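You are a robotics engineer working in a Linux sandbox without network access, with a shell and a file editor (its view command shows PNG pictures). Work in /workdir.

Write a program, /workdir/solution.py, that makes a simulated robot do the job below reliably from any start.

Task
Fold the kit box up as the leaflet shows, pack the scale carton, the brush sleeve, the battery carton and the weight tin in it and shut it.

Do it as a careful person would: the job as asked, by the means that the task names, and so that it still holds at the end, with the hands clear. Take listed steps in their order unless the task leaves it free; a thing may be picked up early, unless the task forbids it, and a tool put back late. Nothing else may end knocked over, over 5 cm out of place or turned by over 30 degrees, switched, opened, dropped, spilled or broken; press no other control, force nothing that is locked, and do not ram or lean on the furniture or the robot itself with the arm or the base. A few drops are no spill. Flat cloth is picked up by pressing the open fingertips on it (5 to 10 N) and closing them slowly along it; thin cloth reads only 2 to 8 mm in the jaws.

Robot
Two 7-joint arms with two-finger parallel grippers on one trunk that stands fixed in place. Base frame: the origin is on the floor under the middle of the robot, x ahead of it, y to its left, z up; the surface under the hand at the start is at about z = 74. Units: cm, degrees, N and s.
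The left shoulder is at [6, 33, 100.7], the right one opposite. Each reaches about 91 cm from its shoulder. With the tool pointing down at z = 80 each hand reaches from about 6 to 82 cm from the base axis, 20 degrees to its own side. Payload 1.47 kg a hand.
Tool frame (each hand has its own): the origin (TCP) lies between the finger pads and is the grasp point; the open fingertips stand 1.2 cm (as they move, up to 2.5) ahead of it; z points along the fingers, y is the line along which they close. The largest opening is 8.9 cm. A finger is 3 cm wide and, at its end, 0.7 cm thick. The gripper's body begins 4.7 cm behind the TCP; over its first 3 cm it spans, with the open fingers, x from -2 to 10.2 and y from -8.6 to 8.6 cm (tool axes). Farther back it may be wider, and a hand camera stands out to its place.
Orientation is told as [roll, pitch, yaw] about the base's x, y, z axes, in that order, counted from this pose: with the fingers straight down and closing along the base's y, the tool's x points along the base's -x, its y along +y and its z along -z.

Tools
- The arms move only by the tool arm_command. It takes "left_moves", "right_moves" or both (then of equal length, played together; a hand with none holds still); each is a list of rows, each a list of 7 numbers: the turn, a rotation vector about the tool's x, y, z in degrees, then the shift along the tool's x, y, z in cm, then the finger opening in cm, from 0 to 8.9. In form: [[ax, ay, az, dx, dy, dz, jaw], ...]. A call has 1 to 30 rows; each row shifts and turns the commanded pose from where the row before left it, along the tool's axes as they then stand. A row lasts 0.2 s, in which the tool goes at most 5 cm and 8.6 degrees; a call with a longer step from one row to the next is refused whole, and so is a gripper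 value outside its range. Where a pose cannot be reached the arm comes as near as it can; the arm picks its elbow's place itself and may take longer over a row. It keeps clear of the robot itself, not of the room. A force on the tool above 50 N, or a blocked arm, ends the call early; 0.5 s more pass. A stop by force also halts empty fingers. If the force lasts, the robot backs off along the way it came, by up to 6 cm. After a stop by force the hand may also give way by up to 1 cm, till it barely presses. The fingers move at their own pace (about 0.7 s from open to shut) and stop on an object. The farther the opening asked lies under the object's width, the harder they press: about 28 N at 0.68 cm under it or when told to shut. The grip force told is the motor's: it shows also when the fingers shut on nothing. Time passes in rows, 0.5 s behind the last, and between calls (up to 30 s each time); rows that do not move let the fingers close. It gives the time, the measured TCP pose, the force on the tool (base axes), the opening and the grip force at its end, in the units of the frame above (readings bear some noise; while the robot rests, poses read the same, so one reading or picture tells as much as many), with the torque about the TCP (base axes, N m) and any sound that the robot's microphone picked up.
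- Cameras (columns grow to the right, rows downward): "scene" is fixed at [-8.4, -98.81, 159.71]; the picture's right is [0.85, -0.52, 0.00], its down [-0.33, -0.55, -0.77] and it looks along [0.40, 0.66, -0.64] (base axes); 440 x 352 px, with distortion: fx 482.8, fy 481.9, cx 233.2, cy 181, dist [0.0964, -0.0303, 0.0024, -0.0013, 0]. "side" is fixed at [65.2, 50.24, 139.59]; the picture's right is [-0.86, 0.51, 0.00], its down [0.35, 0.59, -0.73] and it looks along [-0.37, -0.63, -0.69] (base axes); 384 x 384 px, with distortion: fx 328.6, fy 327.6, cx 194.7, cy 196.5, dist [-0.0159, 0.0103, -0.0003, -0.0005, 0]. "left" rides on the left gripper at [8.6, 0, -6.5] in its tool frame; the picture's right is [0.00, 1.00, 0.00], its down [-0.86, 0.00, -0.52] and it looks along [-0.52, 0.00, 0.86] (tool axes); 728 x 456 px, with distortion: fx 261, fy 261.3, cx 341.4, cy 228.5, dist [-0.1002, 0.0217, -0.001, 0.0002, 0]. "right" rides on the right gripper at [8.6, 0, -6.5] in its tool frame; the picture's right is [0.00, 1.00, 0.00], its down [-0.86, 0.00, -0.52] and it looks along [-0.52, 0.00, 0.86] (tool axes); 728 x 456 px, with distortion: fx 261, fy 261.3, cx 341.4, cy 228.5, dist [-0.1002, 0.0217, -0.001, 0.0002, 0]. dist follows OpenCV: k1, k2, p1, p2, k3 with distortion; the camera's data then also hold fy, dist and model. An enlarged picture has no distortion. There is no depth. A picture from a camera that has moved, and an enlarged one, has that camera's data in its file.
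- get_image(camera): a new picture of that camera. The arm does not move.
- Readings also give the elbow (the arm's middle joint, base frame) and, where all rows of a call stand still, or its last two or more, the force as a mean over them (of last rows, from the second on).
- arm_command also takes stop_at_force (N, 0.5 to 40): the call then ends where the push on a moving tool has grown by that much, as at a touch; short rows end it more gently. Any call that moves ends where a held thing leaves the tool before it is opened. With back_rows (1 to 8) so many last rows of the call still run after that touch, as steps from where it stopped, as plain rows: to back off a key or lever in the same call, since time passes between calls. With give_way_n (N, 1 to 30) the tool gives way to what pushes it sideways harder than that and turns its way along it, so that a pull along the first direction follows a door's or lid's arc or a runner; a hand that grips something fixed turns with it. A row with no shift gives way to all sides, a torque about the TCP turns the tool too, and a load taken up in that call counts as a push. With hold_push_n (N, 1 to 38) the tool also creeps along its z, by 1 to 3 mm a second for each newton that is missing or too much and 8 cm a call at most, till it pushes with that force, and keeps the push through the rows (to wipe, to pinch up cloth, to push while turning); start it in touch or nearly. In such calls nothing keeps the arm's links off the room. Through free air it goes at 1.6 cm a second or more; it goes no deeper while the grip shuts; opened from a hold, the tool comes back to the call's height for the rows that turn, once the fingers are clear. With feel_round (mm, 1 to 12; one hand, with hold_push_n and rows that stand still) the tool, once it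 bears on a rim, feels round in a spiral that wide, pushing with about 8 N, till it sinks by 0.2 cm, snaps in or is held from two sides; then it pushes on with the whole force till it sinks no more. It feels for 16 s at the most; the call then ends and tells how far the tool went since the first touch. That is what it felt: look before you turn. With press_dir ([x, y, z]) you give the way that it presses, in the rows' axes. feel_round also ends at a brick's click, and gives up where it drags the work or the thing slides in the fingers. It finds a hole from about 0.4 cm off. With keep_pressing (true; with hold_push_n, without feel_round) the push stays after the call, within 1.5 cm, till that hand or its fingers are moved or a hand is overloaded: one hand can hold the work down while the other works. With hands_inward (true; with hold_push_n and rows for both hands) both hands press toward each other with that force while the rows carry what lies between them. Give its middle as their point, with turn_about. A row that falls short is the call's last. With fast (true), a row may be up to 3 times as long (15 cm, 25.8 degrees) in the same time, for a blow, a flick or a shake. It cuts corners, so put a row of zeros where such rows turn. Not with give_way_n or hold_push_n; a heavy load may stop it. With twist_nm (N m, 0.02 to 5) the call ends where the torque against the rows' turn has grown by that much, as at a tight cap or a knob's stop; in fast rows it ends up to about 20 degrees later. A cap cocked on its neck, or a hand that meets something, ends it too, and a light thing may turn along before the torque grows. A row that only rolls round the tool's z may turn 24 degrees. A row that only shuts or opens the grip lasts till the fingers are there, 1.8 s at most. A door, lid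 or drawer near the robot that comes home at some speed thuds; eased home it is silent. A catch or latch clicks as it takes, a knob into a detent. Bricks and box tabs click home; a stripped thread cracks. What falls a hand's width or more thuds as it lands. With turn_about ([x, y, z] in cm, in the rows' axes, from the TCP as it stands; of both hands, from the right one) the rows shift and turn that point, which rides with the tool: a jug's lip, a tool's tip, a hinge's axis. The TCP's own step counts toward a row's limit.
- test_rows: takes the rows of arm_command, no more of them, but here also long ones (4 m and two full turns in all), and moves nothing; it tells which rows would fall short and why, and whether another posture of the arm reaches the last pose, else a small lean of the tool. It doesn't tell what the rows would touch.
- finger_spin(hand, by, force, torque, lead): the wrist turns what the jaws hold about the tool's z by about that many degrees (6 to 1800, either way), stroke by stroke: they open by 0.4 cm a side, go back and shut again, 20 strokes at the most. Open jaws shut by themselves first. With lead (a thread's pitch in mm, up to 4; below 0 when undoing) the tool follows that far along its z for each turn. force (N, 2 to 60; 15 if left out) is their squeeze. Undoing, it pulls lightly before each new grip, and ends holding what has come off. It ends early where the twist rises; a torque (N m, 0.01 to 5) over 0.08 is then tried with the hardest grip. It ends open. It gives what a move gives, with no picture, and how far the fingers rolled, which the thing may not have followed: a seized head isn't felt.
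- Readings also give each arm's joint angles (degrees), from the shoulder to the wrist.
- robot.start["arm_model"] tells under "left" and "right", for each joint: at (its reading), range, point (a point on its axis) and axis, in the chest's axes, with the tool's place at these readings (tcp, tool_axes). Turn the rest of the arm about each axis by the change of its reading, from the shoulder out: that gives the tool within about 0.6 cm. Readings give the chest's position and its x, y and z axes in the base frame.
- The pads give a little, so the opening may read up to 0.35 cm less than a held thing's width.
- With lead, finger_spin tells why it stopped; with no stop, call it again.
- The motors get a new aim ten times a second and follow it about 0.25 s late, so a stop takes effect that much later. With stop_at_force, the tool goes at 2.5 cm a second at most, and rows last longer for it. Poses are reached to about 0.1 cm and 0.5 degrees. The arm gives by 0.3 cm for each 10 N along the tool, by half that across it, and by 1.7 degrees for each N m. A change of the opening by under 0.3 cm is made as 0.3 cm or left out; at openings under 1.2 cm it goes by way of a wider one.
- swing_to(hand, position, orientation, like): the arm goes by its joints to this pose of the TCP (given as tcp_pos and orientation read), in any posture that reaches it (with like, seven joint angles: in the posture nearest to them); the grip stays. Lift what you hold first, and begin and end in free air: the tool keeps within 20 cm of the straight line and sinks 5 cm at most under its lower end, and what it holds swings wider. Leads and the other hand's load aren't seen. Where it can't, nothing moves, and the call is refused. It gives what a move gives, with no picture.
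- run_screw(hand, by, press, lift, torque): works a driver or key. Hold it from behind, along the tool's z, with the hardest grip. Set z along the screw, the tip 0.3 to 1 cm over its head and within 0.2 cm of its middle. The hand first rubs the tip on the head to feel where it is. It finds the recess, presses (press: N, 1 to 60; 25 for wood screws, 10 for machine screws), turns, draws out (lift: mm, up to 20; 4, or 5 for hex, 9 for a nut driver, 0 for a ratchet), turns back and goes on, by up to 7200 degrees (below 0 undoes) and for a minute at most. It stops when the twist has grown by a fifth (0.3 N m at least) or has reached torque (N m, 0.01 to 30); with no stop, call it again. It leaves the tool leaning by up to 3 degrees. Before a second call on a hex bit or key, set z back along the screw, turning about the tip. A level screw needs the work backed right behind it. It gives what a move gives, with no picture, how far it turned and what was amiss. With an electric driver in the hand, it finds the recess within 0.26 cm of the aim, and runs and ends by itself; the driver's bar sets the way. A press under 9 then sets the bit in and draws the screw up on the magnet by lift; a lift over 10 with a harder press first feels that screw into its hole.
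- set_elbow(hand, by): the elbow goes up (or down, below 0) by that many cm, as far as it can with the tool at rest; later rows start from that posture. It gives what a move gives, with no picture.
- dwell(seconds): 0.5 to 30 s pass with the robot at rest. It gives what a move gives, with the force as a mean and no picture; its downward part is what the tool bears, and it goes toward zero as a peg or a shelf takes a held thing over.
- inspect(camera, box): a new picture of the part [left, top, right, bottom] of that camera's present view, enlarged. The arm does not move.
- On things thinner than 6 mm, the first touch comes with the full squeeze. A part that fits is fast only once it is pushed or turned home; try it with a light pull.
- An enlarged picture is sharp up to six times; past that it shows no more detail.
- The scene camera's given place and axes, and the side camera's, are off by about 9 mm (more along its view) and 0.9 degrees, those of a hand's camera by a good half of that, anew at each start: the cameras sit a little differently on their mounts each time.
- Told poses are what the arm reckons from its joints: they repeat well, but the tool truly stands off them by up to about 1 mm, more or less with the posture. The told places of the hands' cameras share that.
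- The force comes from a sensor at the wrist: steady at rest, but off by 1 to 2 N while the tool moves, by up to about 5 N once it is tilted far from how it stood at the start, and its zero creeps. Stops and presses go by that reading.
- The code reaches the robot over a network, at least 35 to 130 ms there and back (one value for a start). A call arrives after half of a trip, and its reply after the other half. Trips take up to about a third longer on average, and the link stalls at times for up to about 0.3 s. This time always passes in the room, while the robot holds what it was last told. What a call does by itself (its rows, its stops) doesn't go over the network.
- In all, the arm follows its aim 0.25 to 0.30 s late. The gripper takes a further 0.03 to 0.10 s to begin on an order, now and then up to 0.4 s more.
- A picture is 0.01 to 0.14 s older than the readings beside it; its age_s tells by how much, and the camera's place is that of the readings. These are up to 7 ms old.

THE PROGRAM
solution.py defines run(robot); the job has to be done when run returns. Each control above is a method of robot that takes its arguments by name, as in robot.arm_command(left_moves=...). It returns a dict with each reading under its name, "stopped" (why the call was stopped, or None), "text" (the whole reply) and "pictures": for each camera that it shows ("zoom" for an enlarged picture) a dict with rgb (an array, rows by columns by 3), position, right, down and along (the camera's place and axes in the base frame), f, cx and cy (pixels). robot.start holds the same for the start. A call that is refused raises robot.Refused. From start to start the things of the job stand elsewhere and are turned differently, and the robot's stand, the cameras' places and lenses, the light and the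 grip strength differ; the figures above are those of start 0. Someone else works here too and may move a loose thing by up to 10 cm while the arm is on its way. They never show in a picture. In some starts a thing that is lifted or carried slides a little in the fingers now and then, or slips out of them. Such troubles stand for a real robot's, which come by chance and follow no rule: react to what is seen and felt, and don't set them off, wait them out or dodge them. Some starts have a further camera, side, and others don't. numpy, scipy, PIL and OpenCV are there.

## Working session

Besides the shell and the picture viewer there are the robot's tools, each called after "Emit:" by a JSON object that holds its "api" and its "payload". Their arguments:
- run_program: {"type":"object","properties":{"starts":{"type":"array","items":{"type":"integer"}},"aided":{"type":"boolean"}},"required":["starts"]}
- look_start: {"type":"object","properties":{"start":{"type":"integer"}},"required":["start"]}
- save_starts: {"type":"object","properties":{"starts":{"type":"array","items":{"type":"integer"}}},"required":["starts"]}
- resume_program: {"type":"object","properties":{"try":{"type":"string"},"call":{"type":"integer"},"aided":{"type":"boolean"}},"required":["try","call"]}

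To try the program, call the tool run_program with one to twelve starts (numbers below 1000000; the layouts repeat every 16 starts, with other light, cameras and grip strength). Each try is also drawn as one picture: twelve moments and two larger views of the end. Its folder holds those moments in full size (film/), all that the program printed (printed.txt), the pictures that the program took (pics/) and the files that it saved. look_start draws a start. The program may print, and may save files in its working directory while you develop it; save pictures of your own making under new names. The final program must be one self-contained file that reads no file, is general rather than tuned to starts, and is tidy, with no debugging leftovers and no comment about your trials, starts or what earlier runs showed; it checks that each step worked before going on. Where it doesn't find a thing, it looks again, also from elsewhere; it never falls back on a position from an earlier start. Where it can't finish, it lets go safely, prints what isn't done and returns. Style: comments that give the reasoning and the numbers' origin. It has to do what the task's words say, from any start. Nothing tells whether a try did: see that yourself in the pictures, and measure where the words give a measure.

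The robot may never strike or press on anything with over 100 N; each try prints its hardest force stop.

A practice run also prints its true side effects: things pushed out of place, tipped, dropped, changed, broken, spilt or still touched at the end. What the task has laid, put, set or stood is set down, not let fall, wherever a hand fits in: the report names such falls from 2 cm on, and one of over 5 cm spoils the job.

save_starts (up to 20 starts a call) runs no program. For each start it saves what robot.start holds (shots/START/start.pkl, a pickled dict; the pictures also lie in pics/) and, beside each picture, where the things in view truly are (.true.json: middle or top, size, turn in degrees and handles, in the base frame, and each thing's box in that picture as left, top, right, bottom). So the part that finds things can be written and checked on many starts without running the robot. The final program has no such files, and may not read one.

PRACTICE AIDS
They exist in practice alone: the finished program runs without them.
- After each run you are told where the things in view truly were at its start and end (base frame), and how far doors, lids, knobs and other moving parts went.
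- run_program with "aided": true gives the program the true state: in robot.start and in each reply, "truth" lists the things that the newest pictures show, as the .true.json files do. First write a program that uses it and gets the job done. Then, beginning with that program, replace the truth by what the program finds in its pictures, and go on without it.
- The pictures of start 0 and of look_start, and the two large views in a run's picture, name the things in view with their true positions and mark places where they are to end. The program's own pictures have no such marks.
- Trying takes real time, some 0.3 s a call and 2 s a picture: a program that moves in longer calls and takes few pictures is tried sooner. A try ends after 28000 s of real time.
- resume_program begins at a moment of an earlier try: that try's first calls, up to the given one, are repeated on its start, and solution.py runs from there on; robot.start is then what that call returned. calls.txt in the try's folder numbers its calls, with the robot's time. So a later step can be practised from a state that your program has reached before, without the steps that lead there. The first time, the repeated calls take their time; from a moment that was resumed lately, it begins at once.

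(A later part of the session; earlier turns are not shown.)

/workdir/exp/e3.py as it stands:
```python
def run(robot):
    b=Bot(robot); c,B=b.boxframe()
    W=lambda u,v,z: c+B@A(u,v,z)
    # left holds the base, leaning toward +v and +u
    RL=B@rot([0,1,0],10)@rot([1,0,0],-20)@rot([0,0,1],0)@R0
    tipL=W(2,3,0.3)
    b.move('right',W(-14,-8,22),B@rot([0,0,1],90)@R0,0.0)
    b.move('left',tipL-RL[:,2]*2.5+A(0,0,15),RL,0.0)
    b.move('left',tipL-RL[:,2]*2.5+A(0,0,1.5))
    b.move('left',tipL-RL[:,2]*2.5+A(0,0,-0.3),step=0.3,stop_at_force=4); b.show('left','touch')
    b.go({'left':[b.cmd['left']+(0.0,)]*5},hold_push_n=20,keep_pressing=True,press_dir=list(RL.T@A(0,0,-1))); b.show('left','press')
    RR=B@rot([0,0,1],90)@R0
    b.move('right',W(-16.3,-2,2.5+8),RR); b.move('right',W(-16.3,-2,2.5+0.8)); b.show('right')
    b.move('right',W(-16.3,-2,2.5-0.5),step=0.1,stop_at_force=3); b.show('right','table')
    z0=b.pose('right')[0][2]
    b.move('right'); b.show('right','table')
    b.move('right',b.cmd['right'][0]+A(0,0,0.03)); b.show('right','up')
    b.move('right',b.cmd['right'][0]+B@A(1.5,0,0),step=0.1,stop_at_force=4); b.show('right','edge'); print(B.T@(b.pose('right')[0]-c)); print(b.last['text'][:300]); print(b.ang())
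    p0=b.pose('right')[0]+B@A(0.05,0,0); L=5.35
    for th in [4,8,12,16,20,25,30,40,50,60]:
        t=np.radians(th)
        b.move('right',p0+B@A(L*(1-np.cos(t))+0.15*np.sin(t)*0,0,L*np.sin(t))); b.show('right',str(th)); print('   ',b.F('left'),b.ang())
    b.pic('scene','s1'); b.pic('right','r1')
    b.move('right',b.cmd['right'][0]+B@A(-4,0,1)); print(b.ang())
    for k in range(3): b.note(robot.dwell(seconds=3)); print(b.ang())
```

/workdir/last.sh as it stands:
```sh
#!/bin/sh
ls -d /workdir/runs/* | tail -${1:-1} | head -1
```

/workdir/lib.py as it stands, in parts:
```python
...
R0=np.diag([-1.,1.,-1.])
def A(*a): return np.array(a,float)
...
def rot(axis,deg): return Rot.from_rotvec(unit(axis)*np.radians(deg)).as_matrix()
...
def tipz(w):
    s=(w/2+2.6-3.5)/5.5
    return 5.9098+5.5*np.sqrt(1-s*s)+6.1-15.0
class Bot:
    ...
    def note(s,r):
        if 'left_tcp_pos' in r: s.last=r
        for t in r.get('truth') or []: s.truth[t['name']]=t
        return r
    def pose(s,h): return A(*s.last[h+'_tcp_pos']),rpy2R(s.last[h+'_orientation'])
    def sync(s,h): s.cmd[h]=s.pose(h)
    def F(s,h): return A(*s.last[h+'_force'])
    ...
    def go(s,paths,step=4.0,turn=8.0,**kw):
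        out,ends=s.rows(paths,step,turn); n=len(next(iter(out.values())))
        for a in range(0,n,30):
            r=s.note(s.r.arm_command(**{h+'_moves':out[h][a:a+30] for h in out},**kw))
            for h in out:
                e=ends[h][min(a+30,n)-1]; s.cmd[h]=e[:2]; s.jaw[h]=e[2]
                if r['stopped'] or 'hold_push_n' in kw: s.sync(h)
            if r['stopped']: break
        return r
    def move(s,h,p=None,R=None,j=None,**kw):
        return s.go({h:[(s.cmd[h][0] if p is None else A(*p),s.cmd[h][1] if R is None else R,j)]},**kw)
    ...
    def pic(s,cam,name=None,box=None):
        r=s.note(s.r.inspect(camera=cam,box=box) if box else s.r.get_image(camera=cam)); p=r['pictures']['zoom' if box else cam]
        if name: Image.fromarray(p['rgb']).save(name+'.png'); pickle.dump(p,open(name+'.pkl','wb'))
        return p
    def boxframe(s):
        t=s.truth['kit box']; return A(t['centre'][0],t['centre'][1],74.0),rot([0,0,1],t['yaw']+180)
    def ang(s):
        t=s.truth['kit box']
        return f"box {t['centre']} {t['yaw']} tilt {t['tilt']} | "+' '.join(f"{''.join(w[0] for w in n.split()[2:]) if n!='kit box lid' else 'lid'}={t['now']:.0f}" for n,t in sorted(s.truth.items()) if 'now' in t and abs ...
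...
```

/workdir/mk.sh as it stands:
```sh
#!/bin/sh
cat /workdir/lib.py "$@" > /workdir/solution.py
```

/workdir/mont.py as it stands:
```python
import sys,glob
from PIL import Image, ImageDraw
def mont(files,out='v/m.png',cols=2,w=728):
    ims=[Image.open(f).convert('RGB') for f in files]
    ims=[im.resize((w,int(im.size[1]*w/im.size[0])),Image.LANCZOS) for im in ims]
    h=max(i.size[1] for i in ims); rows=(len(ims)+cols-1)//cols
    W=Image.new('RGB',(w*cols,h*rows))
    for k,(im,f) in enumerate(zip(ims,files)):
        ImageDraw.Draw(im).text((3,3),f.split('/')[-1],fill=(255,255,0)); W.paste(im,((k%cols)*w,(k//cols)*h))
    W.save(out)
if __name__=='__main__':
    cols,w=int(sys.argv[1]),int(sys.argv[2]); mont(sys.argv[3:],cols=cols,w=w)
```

Emit:
{"api": "run_program", "payload": {"starts": [7], "aided": true}}

```text
start 7: the program ran to its end; ended at 7 s after 6 calls; force stops 0; side effects: none; picture: runs/009_start7/film.png
truly, at the start (base frame, cm): kit box middle [46.5, -15.5, 74.1], turned -179.0 degrees; scale carton middle [54.6, 13.2, 75.9], turned -90.0 degrees; kit box inside top [46.5, -15.7, 74.3], turned -179.0 degrees; brush sleeve middle [46.6, 13.2, 75.7], turned -90.0 degrees; battery carton middle [40.6, 14.1, 75.7], turned -90.0 degrees; weight tin middle [34.1, 12.1, 75.8], turned -90.0 degrees; kit box right side middle [34.2, -15.7, 74.1], turned to 0.0 degrees (shut 90.0, open 0.0); kit box back wall middle [46.7, -25.9, 74.1], turned to -0.0 degrees (shut 90.0, open 0.0); kit box front wall middle [46.4, -5.2, 74.1], turned to -0.0 degrees (shut 90.0, open 0.0); kit box right back ear middle [34.4, -26.0, 74.1], turned to 0.0 degrees (shut 90.0, open 0.0); kit box right front ear middle [34.1, -5.5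, 74.1], turned to -0.0 degrees (shut 90.0, open 0.0); kit box wall top middle [46.3, -2.2, 74.1], turned to -0.0 degrees (shut 90.0, open 0.0); kit box left side middle [58.9, -15.4, 74.1], turned to 0.0 degrees (shut 90.0, open 0.0); kit box inner wall middle [46.3, 0.7, 74.1], turned to -0.0 degrees (shut 90.0, open 0.0); kit box left back ear middle [59.0, -25.6, 74.1], turned to 0.0 degrees (shut 90.0, open 0.0); kit box lid middle [46.8, -35.7, 74.1], turned to 0.0 degrees (shut 90.0, open 0.0)
truly, at the end (base frame, cm): kit box middle [46.5, -15.5, 74.1], turned -179.0 degrees; scale carton middle [54.6, 13.2, 75.9], turned -90.0 degrees; kit box inside top [46.5, -15.7, 74.3], turned -179.0 degrees; brush sleeve middle [46.6, 13.2, 75.7], turned -90.0 degrees; battery carton middle [40.6, 14.1, 75.7], turned -90.0 degrees; weight tin middle [34.1, 12.1, 75.8], turned -90.0 degrees; kit box front wall middle [46.4, -5.2, 74.1], turned to -0.0 degrees (shut 90.0, open 0.0); kit box wall top middle [46.3, -2.2, 74.1], turned to -0.0 degrees (shut 90.0, open 0.0); kit box left side middle [58.9, -15.4, 74.1], turned to 0.0 degrees (shut 90.0, open 0.0); kit box left front ear middle [58.7, -5.1, 74.1], turned to -0.0 degrees (shut 90.0, open 0.0); kit box inner wall middle [46.3, 0.7, 74.1], turned to -0.0 degrees (shut 90.0, open 0.0); kit box back wall middle [46.7, -25.9, 74.1], turned to -0.0 degrees (shut 90.0, open 0.0); kit box right side middle [34.2, -15.7, 74.1], turned to 0.0 degrees (shut 90.0, open 0.0); kit box right front ear middle [34.1, -5.5, 74.1], turned to -0.0 degrees (shut 90.0, open 0.0); kit box left back ear middle [59.0, -25.6, 74.1], turned to 0.0 degrees (shut 90.0, open 0.0); kit box right back ear middle [34.4, -26.0, 74.1], turned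 to 0.0 degrees (shut 90.0, open 0.0)
truly, parts that move: kit box right side turns from 90 (shut) to 0 (open) degrees: 0 at the start, 0 to 0 on the way, 0 at the end; kit box back wall turns from 90 (shut) to 0 (open) degrees: -0 at the start, -0 to -0 on the way, -0 at the end; kit box front wall turns from 90 (shut) to 0 (open) degrees: -0 at the start, -0 to -0 on the way, -0 at the end; kit box right back ear turns from 90 (shut) to 0 (open) degrees: 0 at the start, 0 to 0 on the way, 0 at the end; kit box right front ear turns from 90 (shut) to 0 (open) degrees: -0 at the start, -0 to -0 on the way, -0 at the end; kit box wall top turns from 90 (shut) to 0 (open) degrees: -0 at the start, -0 to -0 on the way, -0 at the end; kit box left side turns from 90 (shut) to 0 (open) degrees: 0 at the start, 0 to 0 on the way, 0 at the end; kit box inner wall turns from 90 (shut) to 0 (open) degrees: -0 at the start, -0 to -0 on the way, -0 at the end
: 'kit box left side', 'centre': [58.9, -15.4, 74.1], 'moves': 'turns', 'axis': [0.01, -1.0, 0.0], 'pivot': [56.2, -15.4, 74.1], 'now': 0.0, 'shut_open': [90.0, 0.0]}, {'name': 'kit box left front ear', 'centre': [58.7, -5.1, 74.1], 'handles': [[57.6, -2.9, 74.1]], 'moves': 'turns', 'axis': [1.0, 0.01, 0.0], 'pivot': [58.8, -8.0, 74.1], 'now': -0.0, 'shut_open': [90.0, 0.0]}, {'name': 'kit box inner wall', 'centre': [46.3, 0.7, 74.1], 'handles': [[46.3, 2.5, 74.1]], 'moves': 'turns', 'axis': [1.0, 0.01, 0.0], 'pivot': [46.3, -1.9, 74.1], 'now': -0.0, 'shut_open': [90.0, 0.0]}, {'name': 'kit box back wall', 'centre': [46.7, -25.9, 74.1], 'moves': 'turns', 'axis': [-1.0, -0.01, 0.0], 'pivot': [46.7, -23.2, 74.1], 'now': -0.0, 'shut_open': [90.0, 0.0]}, {'name': 'kit box right side', 'centre': [34.2, -15.7, 74.1], 'moves': 'turns',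 'axis': [-0.01, 1.0, 0.0], 'pivot': [36.9, -15.7, 74.1], 'now': 0.0, 'shut_open': [90.0, 0.0]}, {'name': 'kit box right front ear', 'centre': [34.1, -5.5, 74.1], 'handles': [[34.5, -3.2, 74.1]], 'moves': 'turns', 'axis': [1.0, 0.01, 0.0], 'pivot': [34.1, -8.4, 74.1], 'now': -0.0, 'shut_open': [90.0, 0.0]}, {'name': 'kit box left back ear', 'centre': [59.0, -25.6, 74.1], 'handles': [[58.0, -27.9, 74.1]], 'moves': 'turns', 'axis': [-1.0, -0.01, 0.0], 'pivot': [59.0, -22.7, 74.1], 'now': 0.0, 'shut_open': [90.0, 0.0]}, {'name': 'kit box right back ear', 'centre': [34.4, -26.0, 74.1], 'handles': [[34.9, -28.2, 74.1]], 'moves': 'turns', 'axis': [-1.0, -0.01, 0.0], 'pivot': [34.3, -23.0, 74.1], 'now': 0.0, 'shut_open': [90.0, 0.0]}], 'pictures': {}}
time: 7.2
left_tcp_pos: [48.82, -11.63, 77.64]
left_orientation: [-20.0, 9.9, 0.7]
left_force: [-0.1, 0.5, 0.0]
left_wrist_torque: [-0.07, -0.02, 0.0]
left_grip_width: 0.0
left_gripper_force: 20.4
left_joint angles: [52.5, 40.4, -14.5, 95.6, 44.0, 46.9, -167.1]
left_elbow: [21.0, 15.7, 119.7]
right_tcp_pos: [32.41, -23.34, 95.18]
right_orientation: [0.1, 0.0, 90.8]
right_force: [0.1, 0.1, 0.2]
right_wrist_torque: [-0.01, 0.02, 0.01]
right_grip_width: 0.0
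right_gripper_force: 20.6
right_joint angles: [133.8, -115.9, -40.4, 141.8, -65.1, 140.1, -175.5]
right_elbow: [27.89, -50.9, 91.5]
right hand out of reach, approached as far as the arm can: row 1 (row 1: joint 2, 7 at its end (1 is at the shoulder); short by 3.0 cm and 0.0 degrees)
right joints allow a turn about the tool's z of: [360.0, 0.0]
chest position: [0.01, 0.01, 100.7]
chest axes: [[1.0, 0.0, 0.0], [0.0, 1.0, 0.0], [0.0, 0.0, 1.0]]
```

```bash
cd /workdir; d=$(./last.sh); head -c 2500 $d/printed.txt; python3 mont.py 2 600 $d/s.png $d/d.png
```

```text
 t=3.1 right p=[32.59, -23.7, 95.91] o=[0.1, -0.2, 90.8] F=[0.3, 0.2, 0.8] w=0.0 
 t=6.2 left p=[48.82, -11.69, 77.69] o=[-20.0, 9.9, 0.7] F=[-0.2, 0.4, 0.2] w=0.0 
{'stopped': None, 'text': 'right hand would fall short: row 1, 2, 3, 4, 5 (row 1: joint 2, 7 at its end (1 is at the shoulder); short by 3.0 cm and 0.0 degrees; another posture of the arm reaches the last pose)', 'right hand would fall short': 'row 1, 2, 3, 4, 5 (row 1: joint 2, 7 at its end (1 is at the shoulder); short by 3.0 cm and 0.0 degrees; another posture of the arm reaches the last pose)', 'truth': [{'name': 'kit box', 'centre': [46.5, -15.5, 74.1], 'size': [19.3, 15.3, 0.3], 'yaw': -179.0, 'tilt': 0, 'foot_top_z': [74.0, 74.3]}, {'name': 'scale carton', 'centre': [54.6, 13.2, 75.9], 'size': [10.0, 5.6, 2.1], 'yaw': -90.0, 'tilt': 0, 'foot_top_z': [74.9, 77.0]}, {'name': 'kit box inside', 'top': [46.5, -15.7, 74.3], 'size': [16.6, 11.6], 'yaw': -179.0}, {'name': 'brush sleeve', 'centre': [46.6, 13.2, 75.7], 'size': [9.6, 2.2, 1.7], 'yaw': -90.0, 'tilt': 0, 'foot_top_z': [74.9, 76.6]}, {'name': 'battery carton', 'centre': [40.6, 14.1, 75.7], 'size': [4.8, 2.4, 1.7], 'yaw': -90.0, 'tilt': 0, 'foot_top_z': [74.9, 76.6]}, {'name': 'weight tin',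 'centre': [34.1, 12.1, 75.8], 'size': [4.2, 4.2, 1.9], 'yaw': -90.0, 'tilt': 0, 'foot_top_z': [74.9, 76.8]}, {'name': 'kit box front wall', 'centre': [46.4, -5.2, 74.1], 'moves': 'turns', 'axis': [1.0, 0.01, 0.0], 'pivot': [46.4, -7.9, 74.1], 'now': -0.0, 'shut_open': [90.0, 0.0]}, {'name': 'kit box wall top', 'centre': [46.3, -2.2, 74.1], 'moves': 'turns', 'axis': [1.0, 0.01, 0.0], 'pivot': [46.3, -2.6, 74.1], 'now': -0.0, 'shut_open': [90.0, 0.0]}, {'name': 'kit box left side', 'centre': [58.9, -15.4, 74.1], 'moves': 'turns', 'axis': [0.01, -1.0, 0.0], 'pivot': [56.2, -15.4, 74.1], 'now': 0.0, 'shut_open': [90.0, 0.0]}, {'name': 'kit box left front ear', 'centre': [58.7, -5.1, 74.1], 'handles': [[57.6, -2.9, 74.1]], 'moves': 'turns', 'axis': [1.0, 0.01, 0.0], 'pivot': [58.8, -8.0, 74.1], 'now': -0.0, 'shut_open': [90.0, 0.0]}, {'name': 'kit box inner wall', 'centre': [46.3, 0.7, 74.1], 'handles': [[46.3, 2.5, 74.1]], 'moves': 'turns', 'axis': [1.0, 0.01, 0.0], 'pivot': [46.3, -1.9, 74.1], 'now': -0.0, 'shut_open': [90.0, 0.0]}, {'name': 'kit box back wall', 'centre': [46.7, -25.9, 74.1], 'moves': 'turns', 'axis': [-1.0, -0.01, 0.0], 'pivot': [46.7, -23.2, 74.1], 'now': -0.0, 'shut_open': [90.0, 0.0]}, {'name': 'kit box right side', 'centre': [34.2
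```

View /workdir/v/m.png

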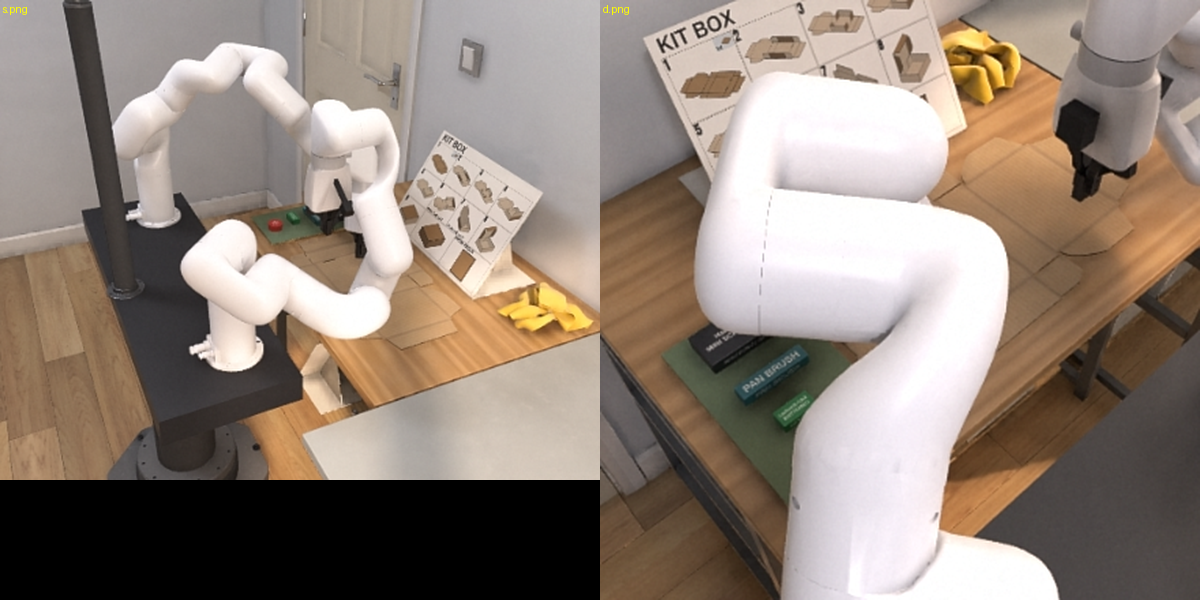

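```bash
cd /workdir
python3 - <<'EOF'
s=open('/workdir/lib.py').read()
s=s.replace("""                if r['stopped'] or 'hold_push_n' in kw: s.sync(h)
""","""                if r['stopped'] or 'hold_push_n' in kw: s.sync(h)
            bad=[k+': '+str(r[k])[:150] for k in r if 'reach' in k or 'short' in k or 'clear' in k]
            if bad: print('SHORT',bad); raise SystemExit
""")
open('/workdir/lib.py','w').write(s)
s=open('/workdir/exp/e3.py').read()
s=s.replace("rot([0,0,1],90)","rot([0,0,1],-90)").replace("rot([0,0,1],0)","rot([0,0,1],170)")
s=s.replace("print(b.last['text'][:300]); ","").replace("W(-16.3,-2,","W(-16.3,-3,")
open('/workdir/exp/e3.py','w').write(s)
EOF
./mk.sh exp/e3.py
```

```text
(no output)
```

Emit:
{"api": "run_program", "payload": {"starts": [7], "aided": true}}

```text
start 7: the program ran to its end; ended at 44 s after 27 calls; force stops 0; side effects: kit is still touched; picture: runs/010_start7/film.png
truly, at the start (base frame, cm): kit box middle [46.5, -15.5, 74.1], turned -179.0 degrees; scale carton middle [54.6, 13.2, 75.9], turned -90.0 degrees; kit box inside top [46.5, -15.7, 74.3], turned -179.0 degrees; brush sleeve middle [46.6, 13.2, 75.7], turned -90.0 degrees; battery carton middle [40.6, 14.1, 75.7], turned -90.0 degrees; weight tin middle [34.1, 12.1, 75.8], turned -90.0 degrees; kit box right side middle [34.2, -15.7, 74.1], turned to 0.0 degrees (shut 90.0, open 0.0); kit box back wall middle [46.7, -25.9, 74.1], turned to -0.0 degrees (shut 90.0, open 0.0); kit box front wall middle [46.4, -5.2, 74.1], turned to -0.0 degrees (shut 90.0, open 0.0); kit box right back ear middle [34.4, -26.0, 74.1], turned to 0.0 degrees (shut 90.0, open 0.0); kit box right front ear middle [34.1, -5.5, 74.1], turned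 to -0.0 degrees (shut 90.0, open 0.0); kit box wall top middle [46.3, -2.2, 74.1], turned to -0.0 degrees (shut 90.0, open 0.0); kit box left side middle [58.9, -15.4, 74.1], turned to 0.0 degrees (shut 90.0, open 0.0); kit box inner wall middle [46.3, 0.7, 74.1], turned to -0.0 degrees (shut 90.0, open 0.0); kit box left back ear middle [59.0, -25.6, 74.1], turned to 0.0 degrees (shut 90.0, open 0.0); kit box lid middle [46.8, -35.7, 74.1], turned to 0.0 degrees (shut 90.0, open 0.0)
truly, at the end (base frame, cm): kit box middle [46.8, -15.8, 74.1], turned -179.0 degrees; scale carton middle [54.6, 13.2, 75.9], turned -90.0 degrees; kit box inside top [46.8, -15.9, 74.3], turned -179.0 degrees; brush sleeve middle [46.6, 13.2, 75.7], turned -90.0 degrees; battery carton middle [40.6, 14.1, 75.7], turned -90.0 degrees; weight tin middle [34.1, 12.1, 75.8], turned -90.0 degrees; kit box front wall middle [46.6, -5.4, 74.2], turned to 0.0 degrees (shut 90.0, open 0.0); kit box right side middle [34.5, -15.9, 74.2], turned to 0.0 degrees (shut 90.0, open 0.0); kit box wall top middle [46.6, -2.5, 74.2], turned to -0.0 degrees (shut 90.0, open 0.0); kit box left side middle [59.1, -15.6, 74.2], turned to 0.0 degrees (shut 90.0, open 0.0); kit box right back ear middle [34.6, -26.2, 74.2], turned to 0.0 degrees (shut 90.0, open 0.0); kit box left front ear middle [58.9, -5.3, 74.2], turned to 0.0 degrees (shut 90.0, open 0.0); kit box inner wall middle [46.6, 0.5, 74.2], turned to -0.0 degrees (shut 90.0, open 0.0); kit box back wall middle [46.9, -26.1, 74.2], turned to 0.0 degrees (shut 90.0, open 0.0); kit box right front ear middle [34.3, -5.7, 74.2], turned to 0.0 degrees (shut 90.0, open 0.0); kit box left back ear middle [59.2, -25.9, 74.2], turned to 0.0 degrees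 (shut 90.0, open 0.0)
truly, parts that move: kit box right side turns from 90 (shut) to 0 (open) degrees: 0 at the start, 0 to 0 on the way, 0 at the end; kit box back wall turns from 90 (shut) to 0 (open) degrees: -0 at the start, -0 to -0 on the way, 0 at the end; kit box front wall turns from 90 (shut) to 0 (open) degrees: -0 at the start, -0 to -0 on the way, 0 at the end; kit box right back ear turns from 90 (shut) to 0 (open) degrees: 0 at the start, 0 to 0 on the way, 0 at the end; kit box right front ear turns from 90 (shut) to 0 (open) degrees: -0 at the start, -0 to -0 on the way, 0 at the end; kit box wall top turns from 90 (shut) to 0 (open) degrees: -0 at the start, -0 to -0 on the way, -0 at the end; kit box left side turns from 90 (shut) to 0 (open) degrees: 0 at the start, 0 to 0 on the way, 0 at the end; kit box inner wall turns from 90 (shut) to 0 (open) degrees: -0 at the start, -0 to -0 on the way, -0 at the end
nged by as much as was asked; the c
press t=13.5 left p=[48.99, -11.76, 76.61] o=[21.9, -5.6, 171.4] F=[-6.2, 6.9, 20.0] w=0.0 
 t=16.1 right p=[30.19, -18.74, 77.26] o=[-0.2, -0.2, -89.2] F=[-0.1, 0.2, 0.4] w=0.0 
table t=18.9 right p=[30.19, -18.78, 76.44] o=[-0.1, -0.1, -89.2] F=[0.1, 0.2, 0.5] w=0.0 STOP:stopped in row 11 (right hand): the force on the tool changed by as much as was asked; the
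table t=19.8 right p=[30.2, -18.78, 76.45] o=[-0.1, -0.1, -89.2] F=[-0.1, 0.2, 0.3] w=0.0 
up t=20.6 right p=[30.2, -18.78, 76.45] o=[-0.1, -0.1, -89.2] F=[0.1, 0.2, 0.3] w=0.0 
edge t=22.7 right p=[30.78, -18.75, 76.42] o=[-0.1, -0.1, -89.2] F=[0.1, 0.0, 0.9] w=0.0 STOP:stopped in row 7 (right hand): the force on the tool changed by as much as was asked; the 
[-15.77  -2.98   2.42]
box [46.7, -15.7, 74.1] -179.0 tilt 0 | 
4 t=23.5 right p=[30.76, -18.81, 76.79] o=[-0.1, -0.1, -89.2] F=[-0.1, 0.1, 0.4] w=0.0 
    [-5.3  5.9 19.4] box [46.7, -15.7, 74.1] -179.0 tilt 0 | 
8 t=24.4 right p=[30.86, -18.77, 77.19] o=[-0.1, -0.1, -89.1] F=[-0.4, 0.0, 0.3] w=0.0 
    [-5.1  5.7 19.2] box [46.7, -15.7, 74.1] -179.0 tilt 0 | 
12 t=25.3 right p=[30.9, -18.76, 77.54] o=[-0.1, -0.1, -89.2] F=[-0.1, 0.0, 0.3] w=0.0 
    [-5.1  5.8 19.2] box [46.7, -15.7, 74.1] -179.0 tilt 0 | 
16 t=26.2 right p=[30.95, -18.76, 77.93] o=[-0.1, -0.1, -89.2] F=[-0.6, 0.3, 0.1] w=0.0 
    [-5.2  5.7 19.5] box [46.7, -15.7, 74.1] -179.0 tilt 0 | 
20 t=27.0 right p=[31.12, -18.8, 78.26] o=[-0.1, -0.1, -89.2] F=[-0.4, -0.2, 0.4] w=0.0 
    [-5.1  5.5 19.1] box [46.7, -15.7, 74.1] -179.0 tilt 0 | 
25 t=27.9 right p=[31.25, -18.76, 78.71] o=[-0.1, -0.1, -89.2] F=[-0.2, -0.1, 0.0] w=0.0 
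    [-5.   5.5 19.3] box [46.7, -15.7, 74.1] -179.0 tilt 0 | 
30 t=28.8 right p=[31.49, -18.72, 79.16] o=[-0.1, -0.1, -89.2] F=[-0.1, -0.1, 0.4] w=0.0 
    [-4.9  5.4 19.2] box [46.7, -15.7, 74.1] -179.0 tilt 0 | 
40 t=29.7 right p=[31.97, -18.78, 79.86] o=[-0.1, -0.1, -89.2] F=[-0.6, 0.5, 0.0] w=0.0 
    [-4.8  5.5 19. ] box [46.7, -15.7, 74.1] -179.0 tilt 0 | 
50 t=30.6 right p=[32.69, -18.75, 80.5] o=[-0.1, -0.1, -89.2] F=[-0.1, 0.2, 0.3] w=0.0 
    [-4.8  5.5 19.2] box [46.7, -15.7, 74.1] -179.0 tilt 0 | 
60 t=31.4 right p=[33.47, -18.78, 81.02] o=[-0.1, -0.1, -89.2] F=[-0.3, 0.1, 0.0] w=0.0 
    [-4.7  5.4 19. ] box [46.7, -15.7, 74.1] -179.0 tilt 0 | 
box [46.8, -15.7, 74.1] -179.0 tilt 0 | 
box [46.8, -15.8, 74.1] -179.0 tilt 0 | 
box [46.8, -15.8, 74.1] -179.0 tilt 0 | 
box [46.8, -15.8, 74.1] -179.0 tilt 0 |
```

```bash
cd /workdir; d=$(./last.sh); head -13 $d/calls.txt | tr '\n' ';'; cat > exp/e5.py <<'EOF'
def run(robot):
    b=Bot(robot); c,B=b.boxframe()
    loc=lambda: B.T@(b.pose('right')[0]-c)
    for k in range(8):
        b.move('right',b.cmd['right'][0]+B@A(0.07,0,0)); print(loc(),B.T@(b.cmd['right'][0]-c),b.F('right'),b.F('left'))
        if b.F('right')[0]<-6: break
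    p0=b.cmd['right'][0]; L=5.35
    for th in [2,4,8,12,16,20,25,30,40,50,60]:
        t=np.radians(th)
        b.move('right',p0+B@A(L*(1-np.cos(t))+0.15*np.sin(t)*0,0,L*np.sin(t))); print(th,loc(),b.F('right'),b.F('left'),b.ang())
    b.pic('scene','s1')
    b.move('right',b.cmd['right'][0]+B@A(-4,0,1)); print(b.ang())
    for k in range(2): b.note(robot.dwell(seconds=3)); print(b.ang())
EOF
./mk.sh exp/e5.py
```

```text
1 3.2 s arm_command;2 8.3 s arm_command;3 9.8 s arm_command;4 11.8 s arm_command;5 13.5 s arm_command;6 15.0 s arm_command;7 16.1 s arm_command;8 18.9 s arm_command;9 19.8 s arm_command;10 20.6 s arm_command;11 22.7 s arm_command;12 23.5 s arm_command;13 24.4 s arm_command;
```

Emit:
{"api": "resume_program", "payload": {"try": "010_start7", "call": 11, "aided": true}}

```text
start 7: the program ran to its end; ended at 48 s after 23 calls; force stops 0; side effects: kit is still touched; picture: runs/011_start7/film.png
truly, at the start (base frame, cm): kit box middle [46.5, -15.5, 74.1], turned -179.0 degrees; scale carton middle [54.6, 13.2, 75.9], turned -90.0 degrees; kit box inside top [46.5, -15.7, 74.3], turned -179.0 degrees; brush sleeve middle [46.6, 13.2, 75.7], turned -90.0 degrees; battery carton middle [40.6, 14.1, 75.7], turned -90.0 degrees; weight tin middle [34.1, 12.1, 75.8], turned -90.0 degrees; kit box right side middle [34.2, -15.7, 74.1], turned to 0.0 degrees (shut 90.0, open 0.0); kit box back wall middle [46.7, -25.9, 74.1], turned to -0.0 degrees (shut 90.0, open 0.0); kit box front wall middle [46.4, -5.2, 74.1], turned to -0.0 degrees (shut 90.0, open 0.0); kit box right back ear middle [34.4, -26.0, 74.1], turned to 0.0 degrees (shut 90.0, open 0.0); kit box right front ear middle [34.1, -5.5, 74.1], turned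 to -0.0 degrees (shut 90.0, open 0.0); kit box wall top middle [46.3, -2.2, 74.1], turned to -0.0 degrees (shut 90.0, open 0.0); kit box left side middle [58.9, -15.4, 74.1], turned to 0.0 degrees (shut 90.0, open 0.0); kit box inner wall middle [46.3, 0.7, 74.1], turned to -0.0 degrees (shut 90.0, open 0.0); kit box left back ear middle [59.0, -25.6, 74.1], turned to 0.0 degrees (shut 90.0, open 0.0); kit box lid middle [46.8, -35.7, 74.1], turned to 0.0 degrees (shut 90.0, open 0.0)
truly, at the end (base frame, cm): kit box middle [46.8, -15.8, 74.1], turned -179.0 degrees; scale carton middle [54.6, 13.2, 75.9], turned -90.0 degrees; kit box inside top [46.8, -16.0, 74.3], turned -179.0 degrees; brush sleeve middle [46.6, 13.2, 75.7], turned -90.0 degrees; battery carton middle [40.6, 14.1, 75.7], turned -90.0 degrees; weight tin middle [34.1, 12.1, 75.8], turned -90.0 degrees; kit box front wall middle [46.6, -5.5, 74.2], turned to 0.0 degrees (shut 90.0, open 0.0); kit box right side middle [34.5, -16.0, 74.2], turned to 1.2 degrees (shut 90.0, open 0.0); kit box wall top middle [46.6, -2.5, 74.2], turned to -0.0 degrees (shut 90.0, open 0.0); kit box left side middle [59.1, -15.6, 74.2], turned to 0.0 degrees (shut 90.0, open 0.0); kit box right back ear middle [34.7, -26.2, 74.2], turned to 0.0 degrees (shut 90.0, open 0.0); kit box left front ear middle [58.9, -5.4, 74.2], turned to 0.0 degrees (shut 90.0, open 0.0); kit box inner wall middle [46.6, 0.5, 74.2], turned to -0.0 degrees (shut 90.0, open 0.0); kit box back wall middle [47.0, -26.1, 74.1], turned to 0.0 degrees (shut 90.0, open 0.0); kit box right front ear middle [34.3, -5.7, 74.2], turned to 0.0 degrees (shut 90.0, open 0.0); kit box left back ear middle [59.3, -25.9, 74.2], turned to 0.0 degrees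 (shut 90.0, open 0.0)
truly, parts that move: kit box right side turns from 90 (shut) to 0 (open) degrees: 0 at the start, 0 to 2.1 on the way, 1.2 at the end; kit box back wall turns from 90 (shut) to 0 (open) degrees: -0 at the start, -0 to -0 on the way, 0 at the end; kit box front wall turns from 90 (shut) to 0 (open) degrees: -0 at the start, -0 to -0 on the way, 0 at the end; kit box right back ear turns from 90 (shut) to 0 (open) degrees: 0 at the start, 0 to 0 on the way, 0 at the end; kit box right front ear turns from 90 (shut) to 0 (open) degrees: -0 at the start, -0 to -0 on the way, 0 at the end; kit box wall top turns from 90 (shut) to 0 (open) degrees: -0 at the start, -0 to -0 on the way, -0 at the end; kit box left side turns from 90 (shut) to 0 (open) degrees: 0 at the start, 0 to 0 on the way, 0 at the end; kit box inner wall turns from 90 (shut) to 0 (open) degrees: -0 at the start, -0 to -0 on the way, -0 at the end
[-15.98  -2.8    2.43] [-15.9   -2.8    2.43] [0.2 0.1 1.2] [-5.3  5.9 19.4]
[-15.92  -2.84   2.45] [-15.83  -2.8    2.43] [-0.2 -0.1  0.4] [-5.1  5.7 19.3]
[-15.81  -2.74   2.45] [-15.76  -2.8    2.43] [ 0.  -0.1  0.1] [-5.2  5.7 19.3]
[-15.76  -2.83   2.48] [-15.69  -2.8    2.43] [-0.2  0.1  0. ] [-5.   5.6 19.4]
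[-15.71  -2.85   2.5 ] [-15.62  -2.8    2.43] [0. 0. 0.] [-5.1  5.6 19.3]
[-15.57  -2.78   2.44] [-15.55  -2.8    2.43] [0.2 0.2 0.4] [-5.   5.7 19.2]
[-15.55  -2.81   2.46] [-15.48  -2.8    2.43] [-0.5  0.1  0.2] [-5.   5.5 19.2]
[-15.53  -2.8    2.45] [-15.41  -2.8    2.43] [-2.  -1.   0.4] [-4.7  5.4 19. ]
2 [-15.52  -2.82   2.63] [-1.8  0.2 -0.4] [-4.3  5.1 18.8] box [46.8, -15.8, 74.1] -179.0 tilt 0 | rs=2
4 [-15.45  -2.78   2.85] [-0.1  0.2  0.3] [-4.3  5.2 18.7] box [46.8, -15.8, 74.1] -179.0 tilt 0 | rs=1
8 [-15.45  -2.84   3.18] [-0.2  0.   0.3] [-4.3  5.  18.7] box [46.8, -15.8, 74.1] -179.0 tilt 0 | rs=1
12 [-15.34  -2.76   3.58] [0.  0.2 0.2] [-4.2  4.7 18.5] box [46.8, -15.8, 74.1] -179.0 tilt 0 | rs=1
16 [-15.31  -2.8    3.92] [-0.4  0.2  0.4] [-4.2  4.9 18.7] box [46.8, -15.8, 74.1] -179.0 tilt 0 | rs=1
20 [-15.1   -2.79   4.28] [-0.1  0.3  0. ] [-4.3  5.  18.7] box [46.8, -15.8, 74.1] -179.0 tilt 0 | rs=1
25 [-14.98  -2.79   4.69] [ 0.  -0.4  0. ] [-4.2  4.8 18.8] box [46.8, -15.8, 74.1] -179.0 tilt 0 | rs=1
30 [-14.75  -2.81   5.12] [-0.3  0.1  0.3] [-4.2  4.7 18.7] box [46.8, -15.8, 74.1] -179.0 tilt 0 | rs=1
40 [-14.24  -2.84   5.92] [-0.2  0.   0.1] [-4.   4.8 18.6] box [46.8, -15.8, 74.1] -179.0 tilt 0 | rs=1
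50 [-13.56  -2.82   6.58] [-0.5  0.   0.6] [-4.2  4.5 18.6] box [46.8, -15.8, 74.1] -179.0 tilt 0 | rs=1
60 [-12.86  -2.82   7.07] [-0.1  0.2  0.5] [-3.9  4.5 18.5] box [46.8, -15.8, 74.1] -179.0 tilt 0 | rs=1
box [46.8, -15.8, 74.1] -179.0 tilt 0 | rs=1
box [46.8, -15.8, 74.1] -179.0 tilt 0 | rs=1
box [46.8, -15.8, 74.1] -179.0 tilt 0 | rs=1
```

```bash
cd /workdir; cat > exp/e5.py <<'EOF'
def run(robot):
    b=Bot(robot); c,B=b.boxframe()
    loc=lambda: B.T@(b.pose('right')[0]-c)
    b.move('right',c+B@A(-15.6,-2.8,2.47)); print(loc(),b.F('right'),b.F('left'))
    b.move('right',c+B@A(-15.2,-2.8,2.47),step=0.1); print(loc(),b.F('right'),b.F('left'))
    p0=b.cmd['right'][0]; L=5.35
    for th in [3,6,10,15,20,30,40,50,60]:
        t=np.radians(th)
        b.move('right',p0+B@A(L*(1-np.cos(t)),0,L*np.sin(t)),step=0.2); print(th,loc(),b.F('right'),b.F('left'),b.ang())
    b.pic('scene','s1')
    b.move('right',b.cmd['right'][0]+B@A(-4,0,1),step=0.5); print(b.ang())
    for k in range(2): b.note(robot.dwell(seconds=3)); print(b.ang())
EOF
./mk.sh exp/e5.py
```

```text
(no output)
```

Emit:
{"api": "resume_program", "payload": {"try": "010_start7", "call": 11, "aided": true}}

```text
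start 7: the program ran to its end; ended at 47 s after 15 calls; force stops 0; side effects: kit is still touched; picture: runs/012_start7/film.png
truly, at the start (base frame, cm): kit box middle [46.5, -15.5, 74.1], turned -179.0 degrees; scale carton middle [54.6, 13.2, 75.9], turned -90.0 degrees; kit box inside top [46.5, -15.7, 74.3], turned -179.0 degrees; brush sleeve middle [46.6, 13.2, 75.7], turned -90.0 degrees; battery carton middle [40.6, 14.1, 75.7], turned -90.0 degrees; weight tin middle [34.1, 12.1, 75.8], turned -90.0 degrees; kit box right side middle [34.2, -15.7, 74.1], turned to 0.0 degrees (shut 90.0, open 0.0); kit box back wall middle [46.7, -25.9, 74.1], turned to -0.0 degrees (shut 90.0, open 0.0); kit box front wall middle [46.4, -5.2, 74.1], turned to -0.0 degrees (shut 90.0, open 0.0); kit box right back ear middle [34.4, -26.0, 74.1], turned to 0.0 degrees (shut 90.0, open 0.0); kit box right front ear middle [34.1, -5.5, 74.1], turned to -0.0 degrees (shut 90.0, open 0.0); kit box wall top middle [46.3, -2.2, 74.1], turned to -0.0 degrees (shut 90.0, open 0.0); kit box left side middle [58.9, -15.4, 74.1], turned to 0.0 degrees (shut 90.0, open 0.0); kit box inner wall middle [46.3, 0.7, 74.1], turned to -0.0 degrees (shut 90.0, open 0.0); kit box left back ear middle [59.0, -25.6, 74.1], turned to 0.0 degrees (shut 90.0, open 0.0); kit box lid middle [46.8, -35.7, 74.1], turned to 0.0 degrees (shut 90.0, open 0.0)
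truly, at the end (base frame, cm): kit box middle [46.9, -15.8, 74.1], turned -179.0 degrees; scale carton middle [54.6, 13.2, 75.9], turned -90.0 degrees; kit box inside top [46.9, -16.0, 74.3], turned -179.0 degrees; brush sleeve middle [46.6, 13.2, 75.7], turned -90.0 degrees; battery carton middle [40.6, 14.1, 75.7], turned -90.0 degrees; weight tin middle [34.1, 12.1, 75.8], turned -90.0 degrees; kit box front wall middle [46.7, -5.5, 74.2], turned to 0.0 degrees (shut 90.0, open 0.0); kit box right side middle [34.5, -16.0, 74.2], turned to 0.8 degrees (shut 90.0, open 0.0); kit box wall top middle [46.6, -2.5, 74.2], turned to -0.0 degrees (shut 90.0, open 0.0); kit box left side middle [59.2, -15.6, 74.2], turned to 0.0 degrees (shut 90.0, open 0.0); kit box right back ear middle [34.7, -26.3, 74.2], turned to 0.0 degrees (shut 90.0, open 0.0); kit box left front ear middle [59.0, -5.3, 74.2], turned to 0.0 degrees (shut 90.0, open 0.0); kit box inner wall middle [46.6, 0.4, 74.2], turned to -0.0 degrees (shut 90.0, open 0.0); kit box back wall middle [47.0, -26.1, 74.1], turned to 0.0 degrees (shut 90.0, open 0.0); kit box right front ear middle [34.4, -5.8, 74.2], turned to 0.0 degrees (shut 90.0, open 0.0); kit box left back ear middle [59.3, -25.8, 74.2], turned to 0.0 degrees (shut 90.0, open 0.0)
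truly, parts that move: kit box right side turns from 90 (shut) to 0 (open) degrees: 0 at the start, 0 to 2.2 on the way, 0.8 at the end; kit box back wall turns from 90 (shut) to 0 (open) degrees: -0 at the start, -0 to -0 on the way, 0 at the end; kit box front wall turns from 90 (shut) to 0 (open) degrees: -0 at the start, -0 to -0 on the way, 0 at the end; kit box right back ear turns from 90 (shut) to 0 (open) degrees: 0 at the start, 0 to 0 on the way, 0 at the end; kit box right front ear turns from 90 (shut) to 0 (open) degrees: -0 at the start, -0 to -0 on the way, 0 at the end; kit box wall top turns from 90 (shut) to 0 (open) degrees: -0 at the start, -0 to -0 on the way, -0 at the end; kit box left side turns from 90 (shut) to 0 (open) degrees: 0 at the start, 0 to 0 on the way, 0 at the end; kit box inner wall turns from 90 (shut) to 0 (open) degrees: -0 at the start, -0 to -0 on the way, -0 at the end
[-15.72  -2.83   2.44] [-0.1  0.   0.4] [-5.3  6.  19.5]
[-15.45  -2.87   2.45] [-4.   0.3  1.1] [-3.9  4.7 18.5]
3 [-15.43  -2.85   2.65] [-3.5  0.1 -0.5] [-3.8  3.9 19.5] box [46.8, -15.8, 74.1] -179.0 tilt 0 | rs=2
6 [-15.22  -2.8    3.1 ] [-0.2 -0.2 -0.1] [-3.6  3.8 19.4] box [46.8, -15.8, 74.1] -179.0 tilt 0 | rs=1
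10 [-15.12  -2.77   3.44] [-0.3  0.   0.4] [-3.7  3.8 19.4] box [46.8, -15.8, 74.1] -179.0 tilt 0 | rs=1
15 [-15.09  -2.78   3.82] [-0.4  0.3  0.3] [-3.6  3.7 19.2] box [46.8, -15.8, 74.1] -179.0 tilt 0 | rs=1
20 [-14.91  -2.8    4.33] [-0.2  0.2  0.3] [-3.7  3.7 19.5] box [46.8, -15.8, 74.1] -179.0 tilt 0 | rs=1
30 [-14.59  -2.8    5.2 ] [-0.5  0.   0.3] [-3.6  3.6 19.2] box [46.8, -15.8, 74.1] -179.0 tilt 0 | rs=1
40 [-14.03  -2.82   5.96] [-0.3  0.1  0.5] [-3.5  3.7 19.4] box [46.9, -15.8, 74.1] -179.0 tilt 0 | rs=1
50 [-13.35  -2.79   6.52] [ 0.  -0.3  0.3] [-3.6  3.7 19.2] box [46.9, -15.8, 74.1] -179.0 tilt 0 | rs=1
60 [-12.55  -2.76   7.12] [-0.4  0.   0.4] [-3.5  3.5 19.2] box [46.9, -15.8, 74.1] -179.0 tilt 0 | rs=1
box [46.9, -15.8, 74.1] -179.0 tilt 0 | rs=1
box [46.9, -15.8, 74.1] -179.0 tilt 0 | rs=1
box [46.9, -15.8, 74.1] -179.0 tilt 0 | rs=1
```

```bash
cd /workdir; cat > exp/e6.py <<'EOF'
def run(robot):
    b=Bot(robot); h='right'
    def trial(name,jaw,side,roll,pre,top=25,step=0.7):
        c,B=b.boxframe()
        R=B@rot([0,1,0],roll)@rot([0,0,1],-90)@R0      # tool +y = +u
        # corner of the finger that meets the card
        y={'back':jaw/2+0.6,'pad':-jaw/2}[side]; ylow=y if roll>=0 else y-0.6
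        t=A(0,y,tipz(jaw)); tl=A(0,ylow,tipz(jaw))
        def P(u,z): return c+B@A(u,-3,z)-R@t+A(0,0,(R@(t-tl))[2])
        b.move(h,P(-16.2,4),R,jaw); b.move(h,P(-16.0,0.6)); 
        b.move(h,P(-16.0,-0.5),step=0.1,stop_at_force=3)
        z=b.pose(h)[0][2]-P(-16,0)[2]+0.02
        b.move(h,P(-15.4,z)); b.move(h,P(-15+pre,z),step=0.2); f=b.F(h)
        L=5.35; path=[(P(-15+pre+L*(1-np.cos(a)),z+L*np.sin(a)),R,None) for a in np.radians(np.arange(5,top+1,5))]
        b.go({h:path},step=step); print(name,'z',round(z,2),'pre',f,'top',b.F(h),b.ang())
        b.move(h,b.cmd[h][0]+B@A(-3,0,1)); print('    released',b.ang())
        if b.truth['kit box right side']['now']>3:
            Rv=B@rot([0,0,1],-90)@R0
            b.move(h,c+B@A(-17,-3,10),Rv,0); b.move(h,c+B@A(-14,-3,8)); b.move(h,c+B@A(-14,-3,2.75),step=1); b.move(h,c+B@A(-14,-3,8)); print('    flattened',b.ang())
    trial('back0',0,'back',0,0.5)
    trial('back-15',0,'back',-15,0.5)
    trial('back+15',0,'back',15,0.5)
    trial('pad-8',6,'pad',-8,0.4)
    trial('pad-15',4,'pad',-15,0.4)
EOF
./mk.sh exp/e6.py
```

```text
(no output)
```

Emit:
{"api": "resume_program", "payload": {"try": "010_start7", "call": 7, "aided": true}}

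```text
start 7: the program ran to its end; ended at 63 s after 35 calls; force stops 0; side effects: kit is still touched; picture: runs/013_start7/film.png
truly, at the start (base frame, cm): kit box middle [46.5, -15.5, 74.1], turned -179.0 degrees; scale carton middle [54.6, 13.2, 75.9], turned -90.0 degrees; kit box inside top [46.5, -15.7, 74.3], turned -179.0 degrees; brush sleeve middle [46.6, 13.2, 75.7], turned -90.0 degrees; battery carton middle [40.6, 14.1, 75.7], turned -90.0 degrees; weight tin middle [34.1, 12.1, 75.8], turned -90.0 degrees; kit box right side middle [34.2, -15.7, 74.1], turned to 0.0 degrees (shut 90.0, open 0.0); kit box back wall middle [46.7, -25.9, 74.1], turned to -0.0 degrees (shut 90.0, open 0.0); kit box front wall middle [46.4, -5.2, 74.1], turned to -0.0 degrees (shut 90.0, open 0.0); kit box right back ear middle [34.4, -26.0, 74.1], turned to 0.0 degrees (shut 90.0, open 0.0); kit box right front ear middle [34.1, -5.5, 74.1], turned to -0.0 degrees (shut 90.0, open 0.0); kit box wall top middle [46.3, -2.2, 74.1], turned to -0.0 degrees (shut 90.0, open 0.0); kit box left side middle [58.9, -15.4, 74.1], turned to 0.0 degrees (shut 90.0, open 0.0); kit box inner wall middle [46.3, 0.7, 74.1], turned to -0.0 degrees (shut 90.0, open 0.0); kit box left back ear middle [59.0, -25.6, 74.1], turned to 0.0 degrees (shut 90.0, open 0.0); kit box lid middle [46.8, -35.7, 74.1], turned to 0.0 degrees (shut 90.0, open 0.0)
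truly, at the end (base frame, cm): kit box middle [47.0, -15.8, 74.1], turned -179.0 degrees; scale carton middle [54.6, 13.2, 75.9], turned -90.0 degrees; kit box inside top [47.0, -16.0, 74.3], turned -179.0 degrees; brush sleeve middle [46.6, 13.2, 75.7], turned -90.0 degrees; battery carton middle [40.6, 14.1, 75.7], turned -90.0 degrees; weight tin middle [34.1, 12.1, 75.8], turned -90.0 degrees; kit box front wall middle [46.8, -5.5, 74.2], turned to 0.0 degrees (shut 90.0, open 0.0); kit box right side middle [34.6, -16.1, 74.1], turned to -0.0 degrees (shut 90.0, open 0.0); kit box wall top middle [46.7, -2.5, 74.2], turned to -0.0 degrees (shut 90.0, open 0.0); kit box right back ear middle [34.8, -26.3, 74.2], turned to 0.0 degrees (shut 90.0, open 0.0); kit box left side middle [59.3, -15.6, 74.2], turned to 0.0 degrees (shut 90.0, open 0.0); kit box left front ear middle [59.1, -5.4, 74.2], turned to 0.0 degrees (shut 90.0, open 0.0); kit box inner wall middle [46.6, 0.4, 74.2], turned to -0.0 degrees (shut 90.0, open 0.0); kit box back wall middle [47.1, -26.2, 74.1], turned to 0.0 degrees (shut 90.0, open 0.0); kit box right front ear middle [34.5, -5.8, 74.2], turned to 0.0 degrees (shut 90.0, open 0.0); kit box left back ear middle [59.4, -25.9, 74.2], turned to 0.0 degrees (shut 90.0, open 0.0)
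truly, parts that move: kit box right side turns from 90 (shut) to 0 (open) degrees: 0 at the start, 0 to 0.2 on the way, -0 at the end; kit box back wall turns from 90 (shut) to 0 (open) degrees: -0 at the start, -0 to -0 on the way, 0 at the end; kit box front wall turns from 90 (shut) to 0 (open) degrees: -0 at the start, -0 to -0 on the way, 0 at the end; kit box right back ear turns from 90 (shut) to 0 (open) degrees: 0 at the start, 0 to 0 on the way, 0 at the end; kit box right front ear turns from 90 (shut) to 0 (open) degrees: -0 at the start, -0 to -0 on the way, 0 at the end; kit box wall top turns from 90 (shut) to 0 (open) degrees: -0 at the start, -0 to -0 on the way, -0 at the end; kit box left side turns from 90 (shut) to 0 (open) degrees: 0 at the start, 0 to 0 on the way, 0 at the end; kit box inner wall turns from 90 (shut) to 0 (open) degrees: -0 at the start, -0 to -0 on the way, -0 at the end
back0 z 0.01 pre [-5.6 -0.4  2.9] top [-0.2  0.2  0.2] box [46.9, -15.8, 74.1] -179.0 tilt 0 | 
    released box [46.9, -15.8, 74.1] -179.0 tilt 0 | 
back-15 z 0.14 pre [-4.7  0.1  7.6] top [-0.2 -0.1  0.4] box [46.9, -15.8, 74.1] -179.0 tilt 0 | 
    released box [46.9, -15.8, 74.1] -179.0 tilt 0 | 
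back+15 z -0.03 pre [-3.5 -0.1  5. ] top [ 0.   0.  -0.1] box [46.9, -15.8, 74.1] -179.0 tilt 0 | 
    released box [46.9, -15.8, 74.1] -179.0 tilt 0 | 
pad-8 z -0.01 pre [-3.2  1.1  4.8] top [-0.3  0.2  0.5] box [46.9, -15.8, 74.1] -179.0 tilt 0 | 
    released box [46.9, -15.8, 74.1] -179.0 tilt 0 | 
pad-15 z -0.01 pre [-4.2 -1.1  8.5] top [-0.7  0.   0.8] box [47.0, -15.8, 74.1] -179.0 tilt 0 | 
    released box [47.0, -15.8, 74.1] -179.0 tilt 0 |
```

```bash
cd /workdir; cat > exp/e5.py <<'EOF'
def run(robot):
    b=Bot(robot); c,B=b.boxframe()
    loc=lambda: B.T@(b.pose('right')[0]-c)
    def st(u,z,tag=''):
        b.move('right',c+B@A(u,-2.8,z),step=0.1); print(tag,u,z,loc(),b.last['right_orientation'],b.F('right'),b.truth['kit box right side']['now'],b.truth['kit box']['centre'])
    for z in (2.5,2.44,2.38,2.32,2.52): st(-16.2,z)
    for u in (-15.6,-15.4,-15.2,-15.0,-14.8): st(u,2.52)
    b.pic('right','a',[300,200,400,290])
    for z in (2.6,2.68,2.76,2.84,2.92,3.0,3.1): 
        st(-14.8,z)
        if z in(2.76,3.1): b.pic('right','b%.2f'%z,[300,200,400,290])
EOF
./mk.sh exp/e5.py
```

```text
(no output)
```

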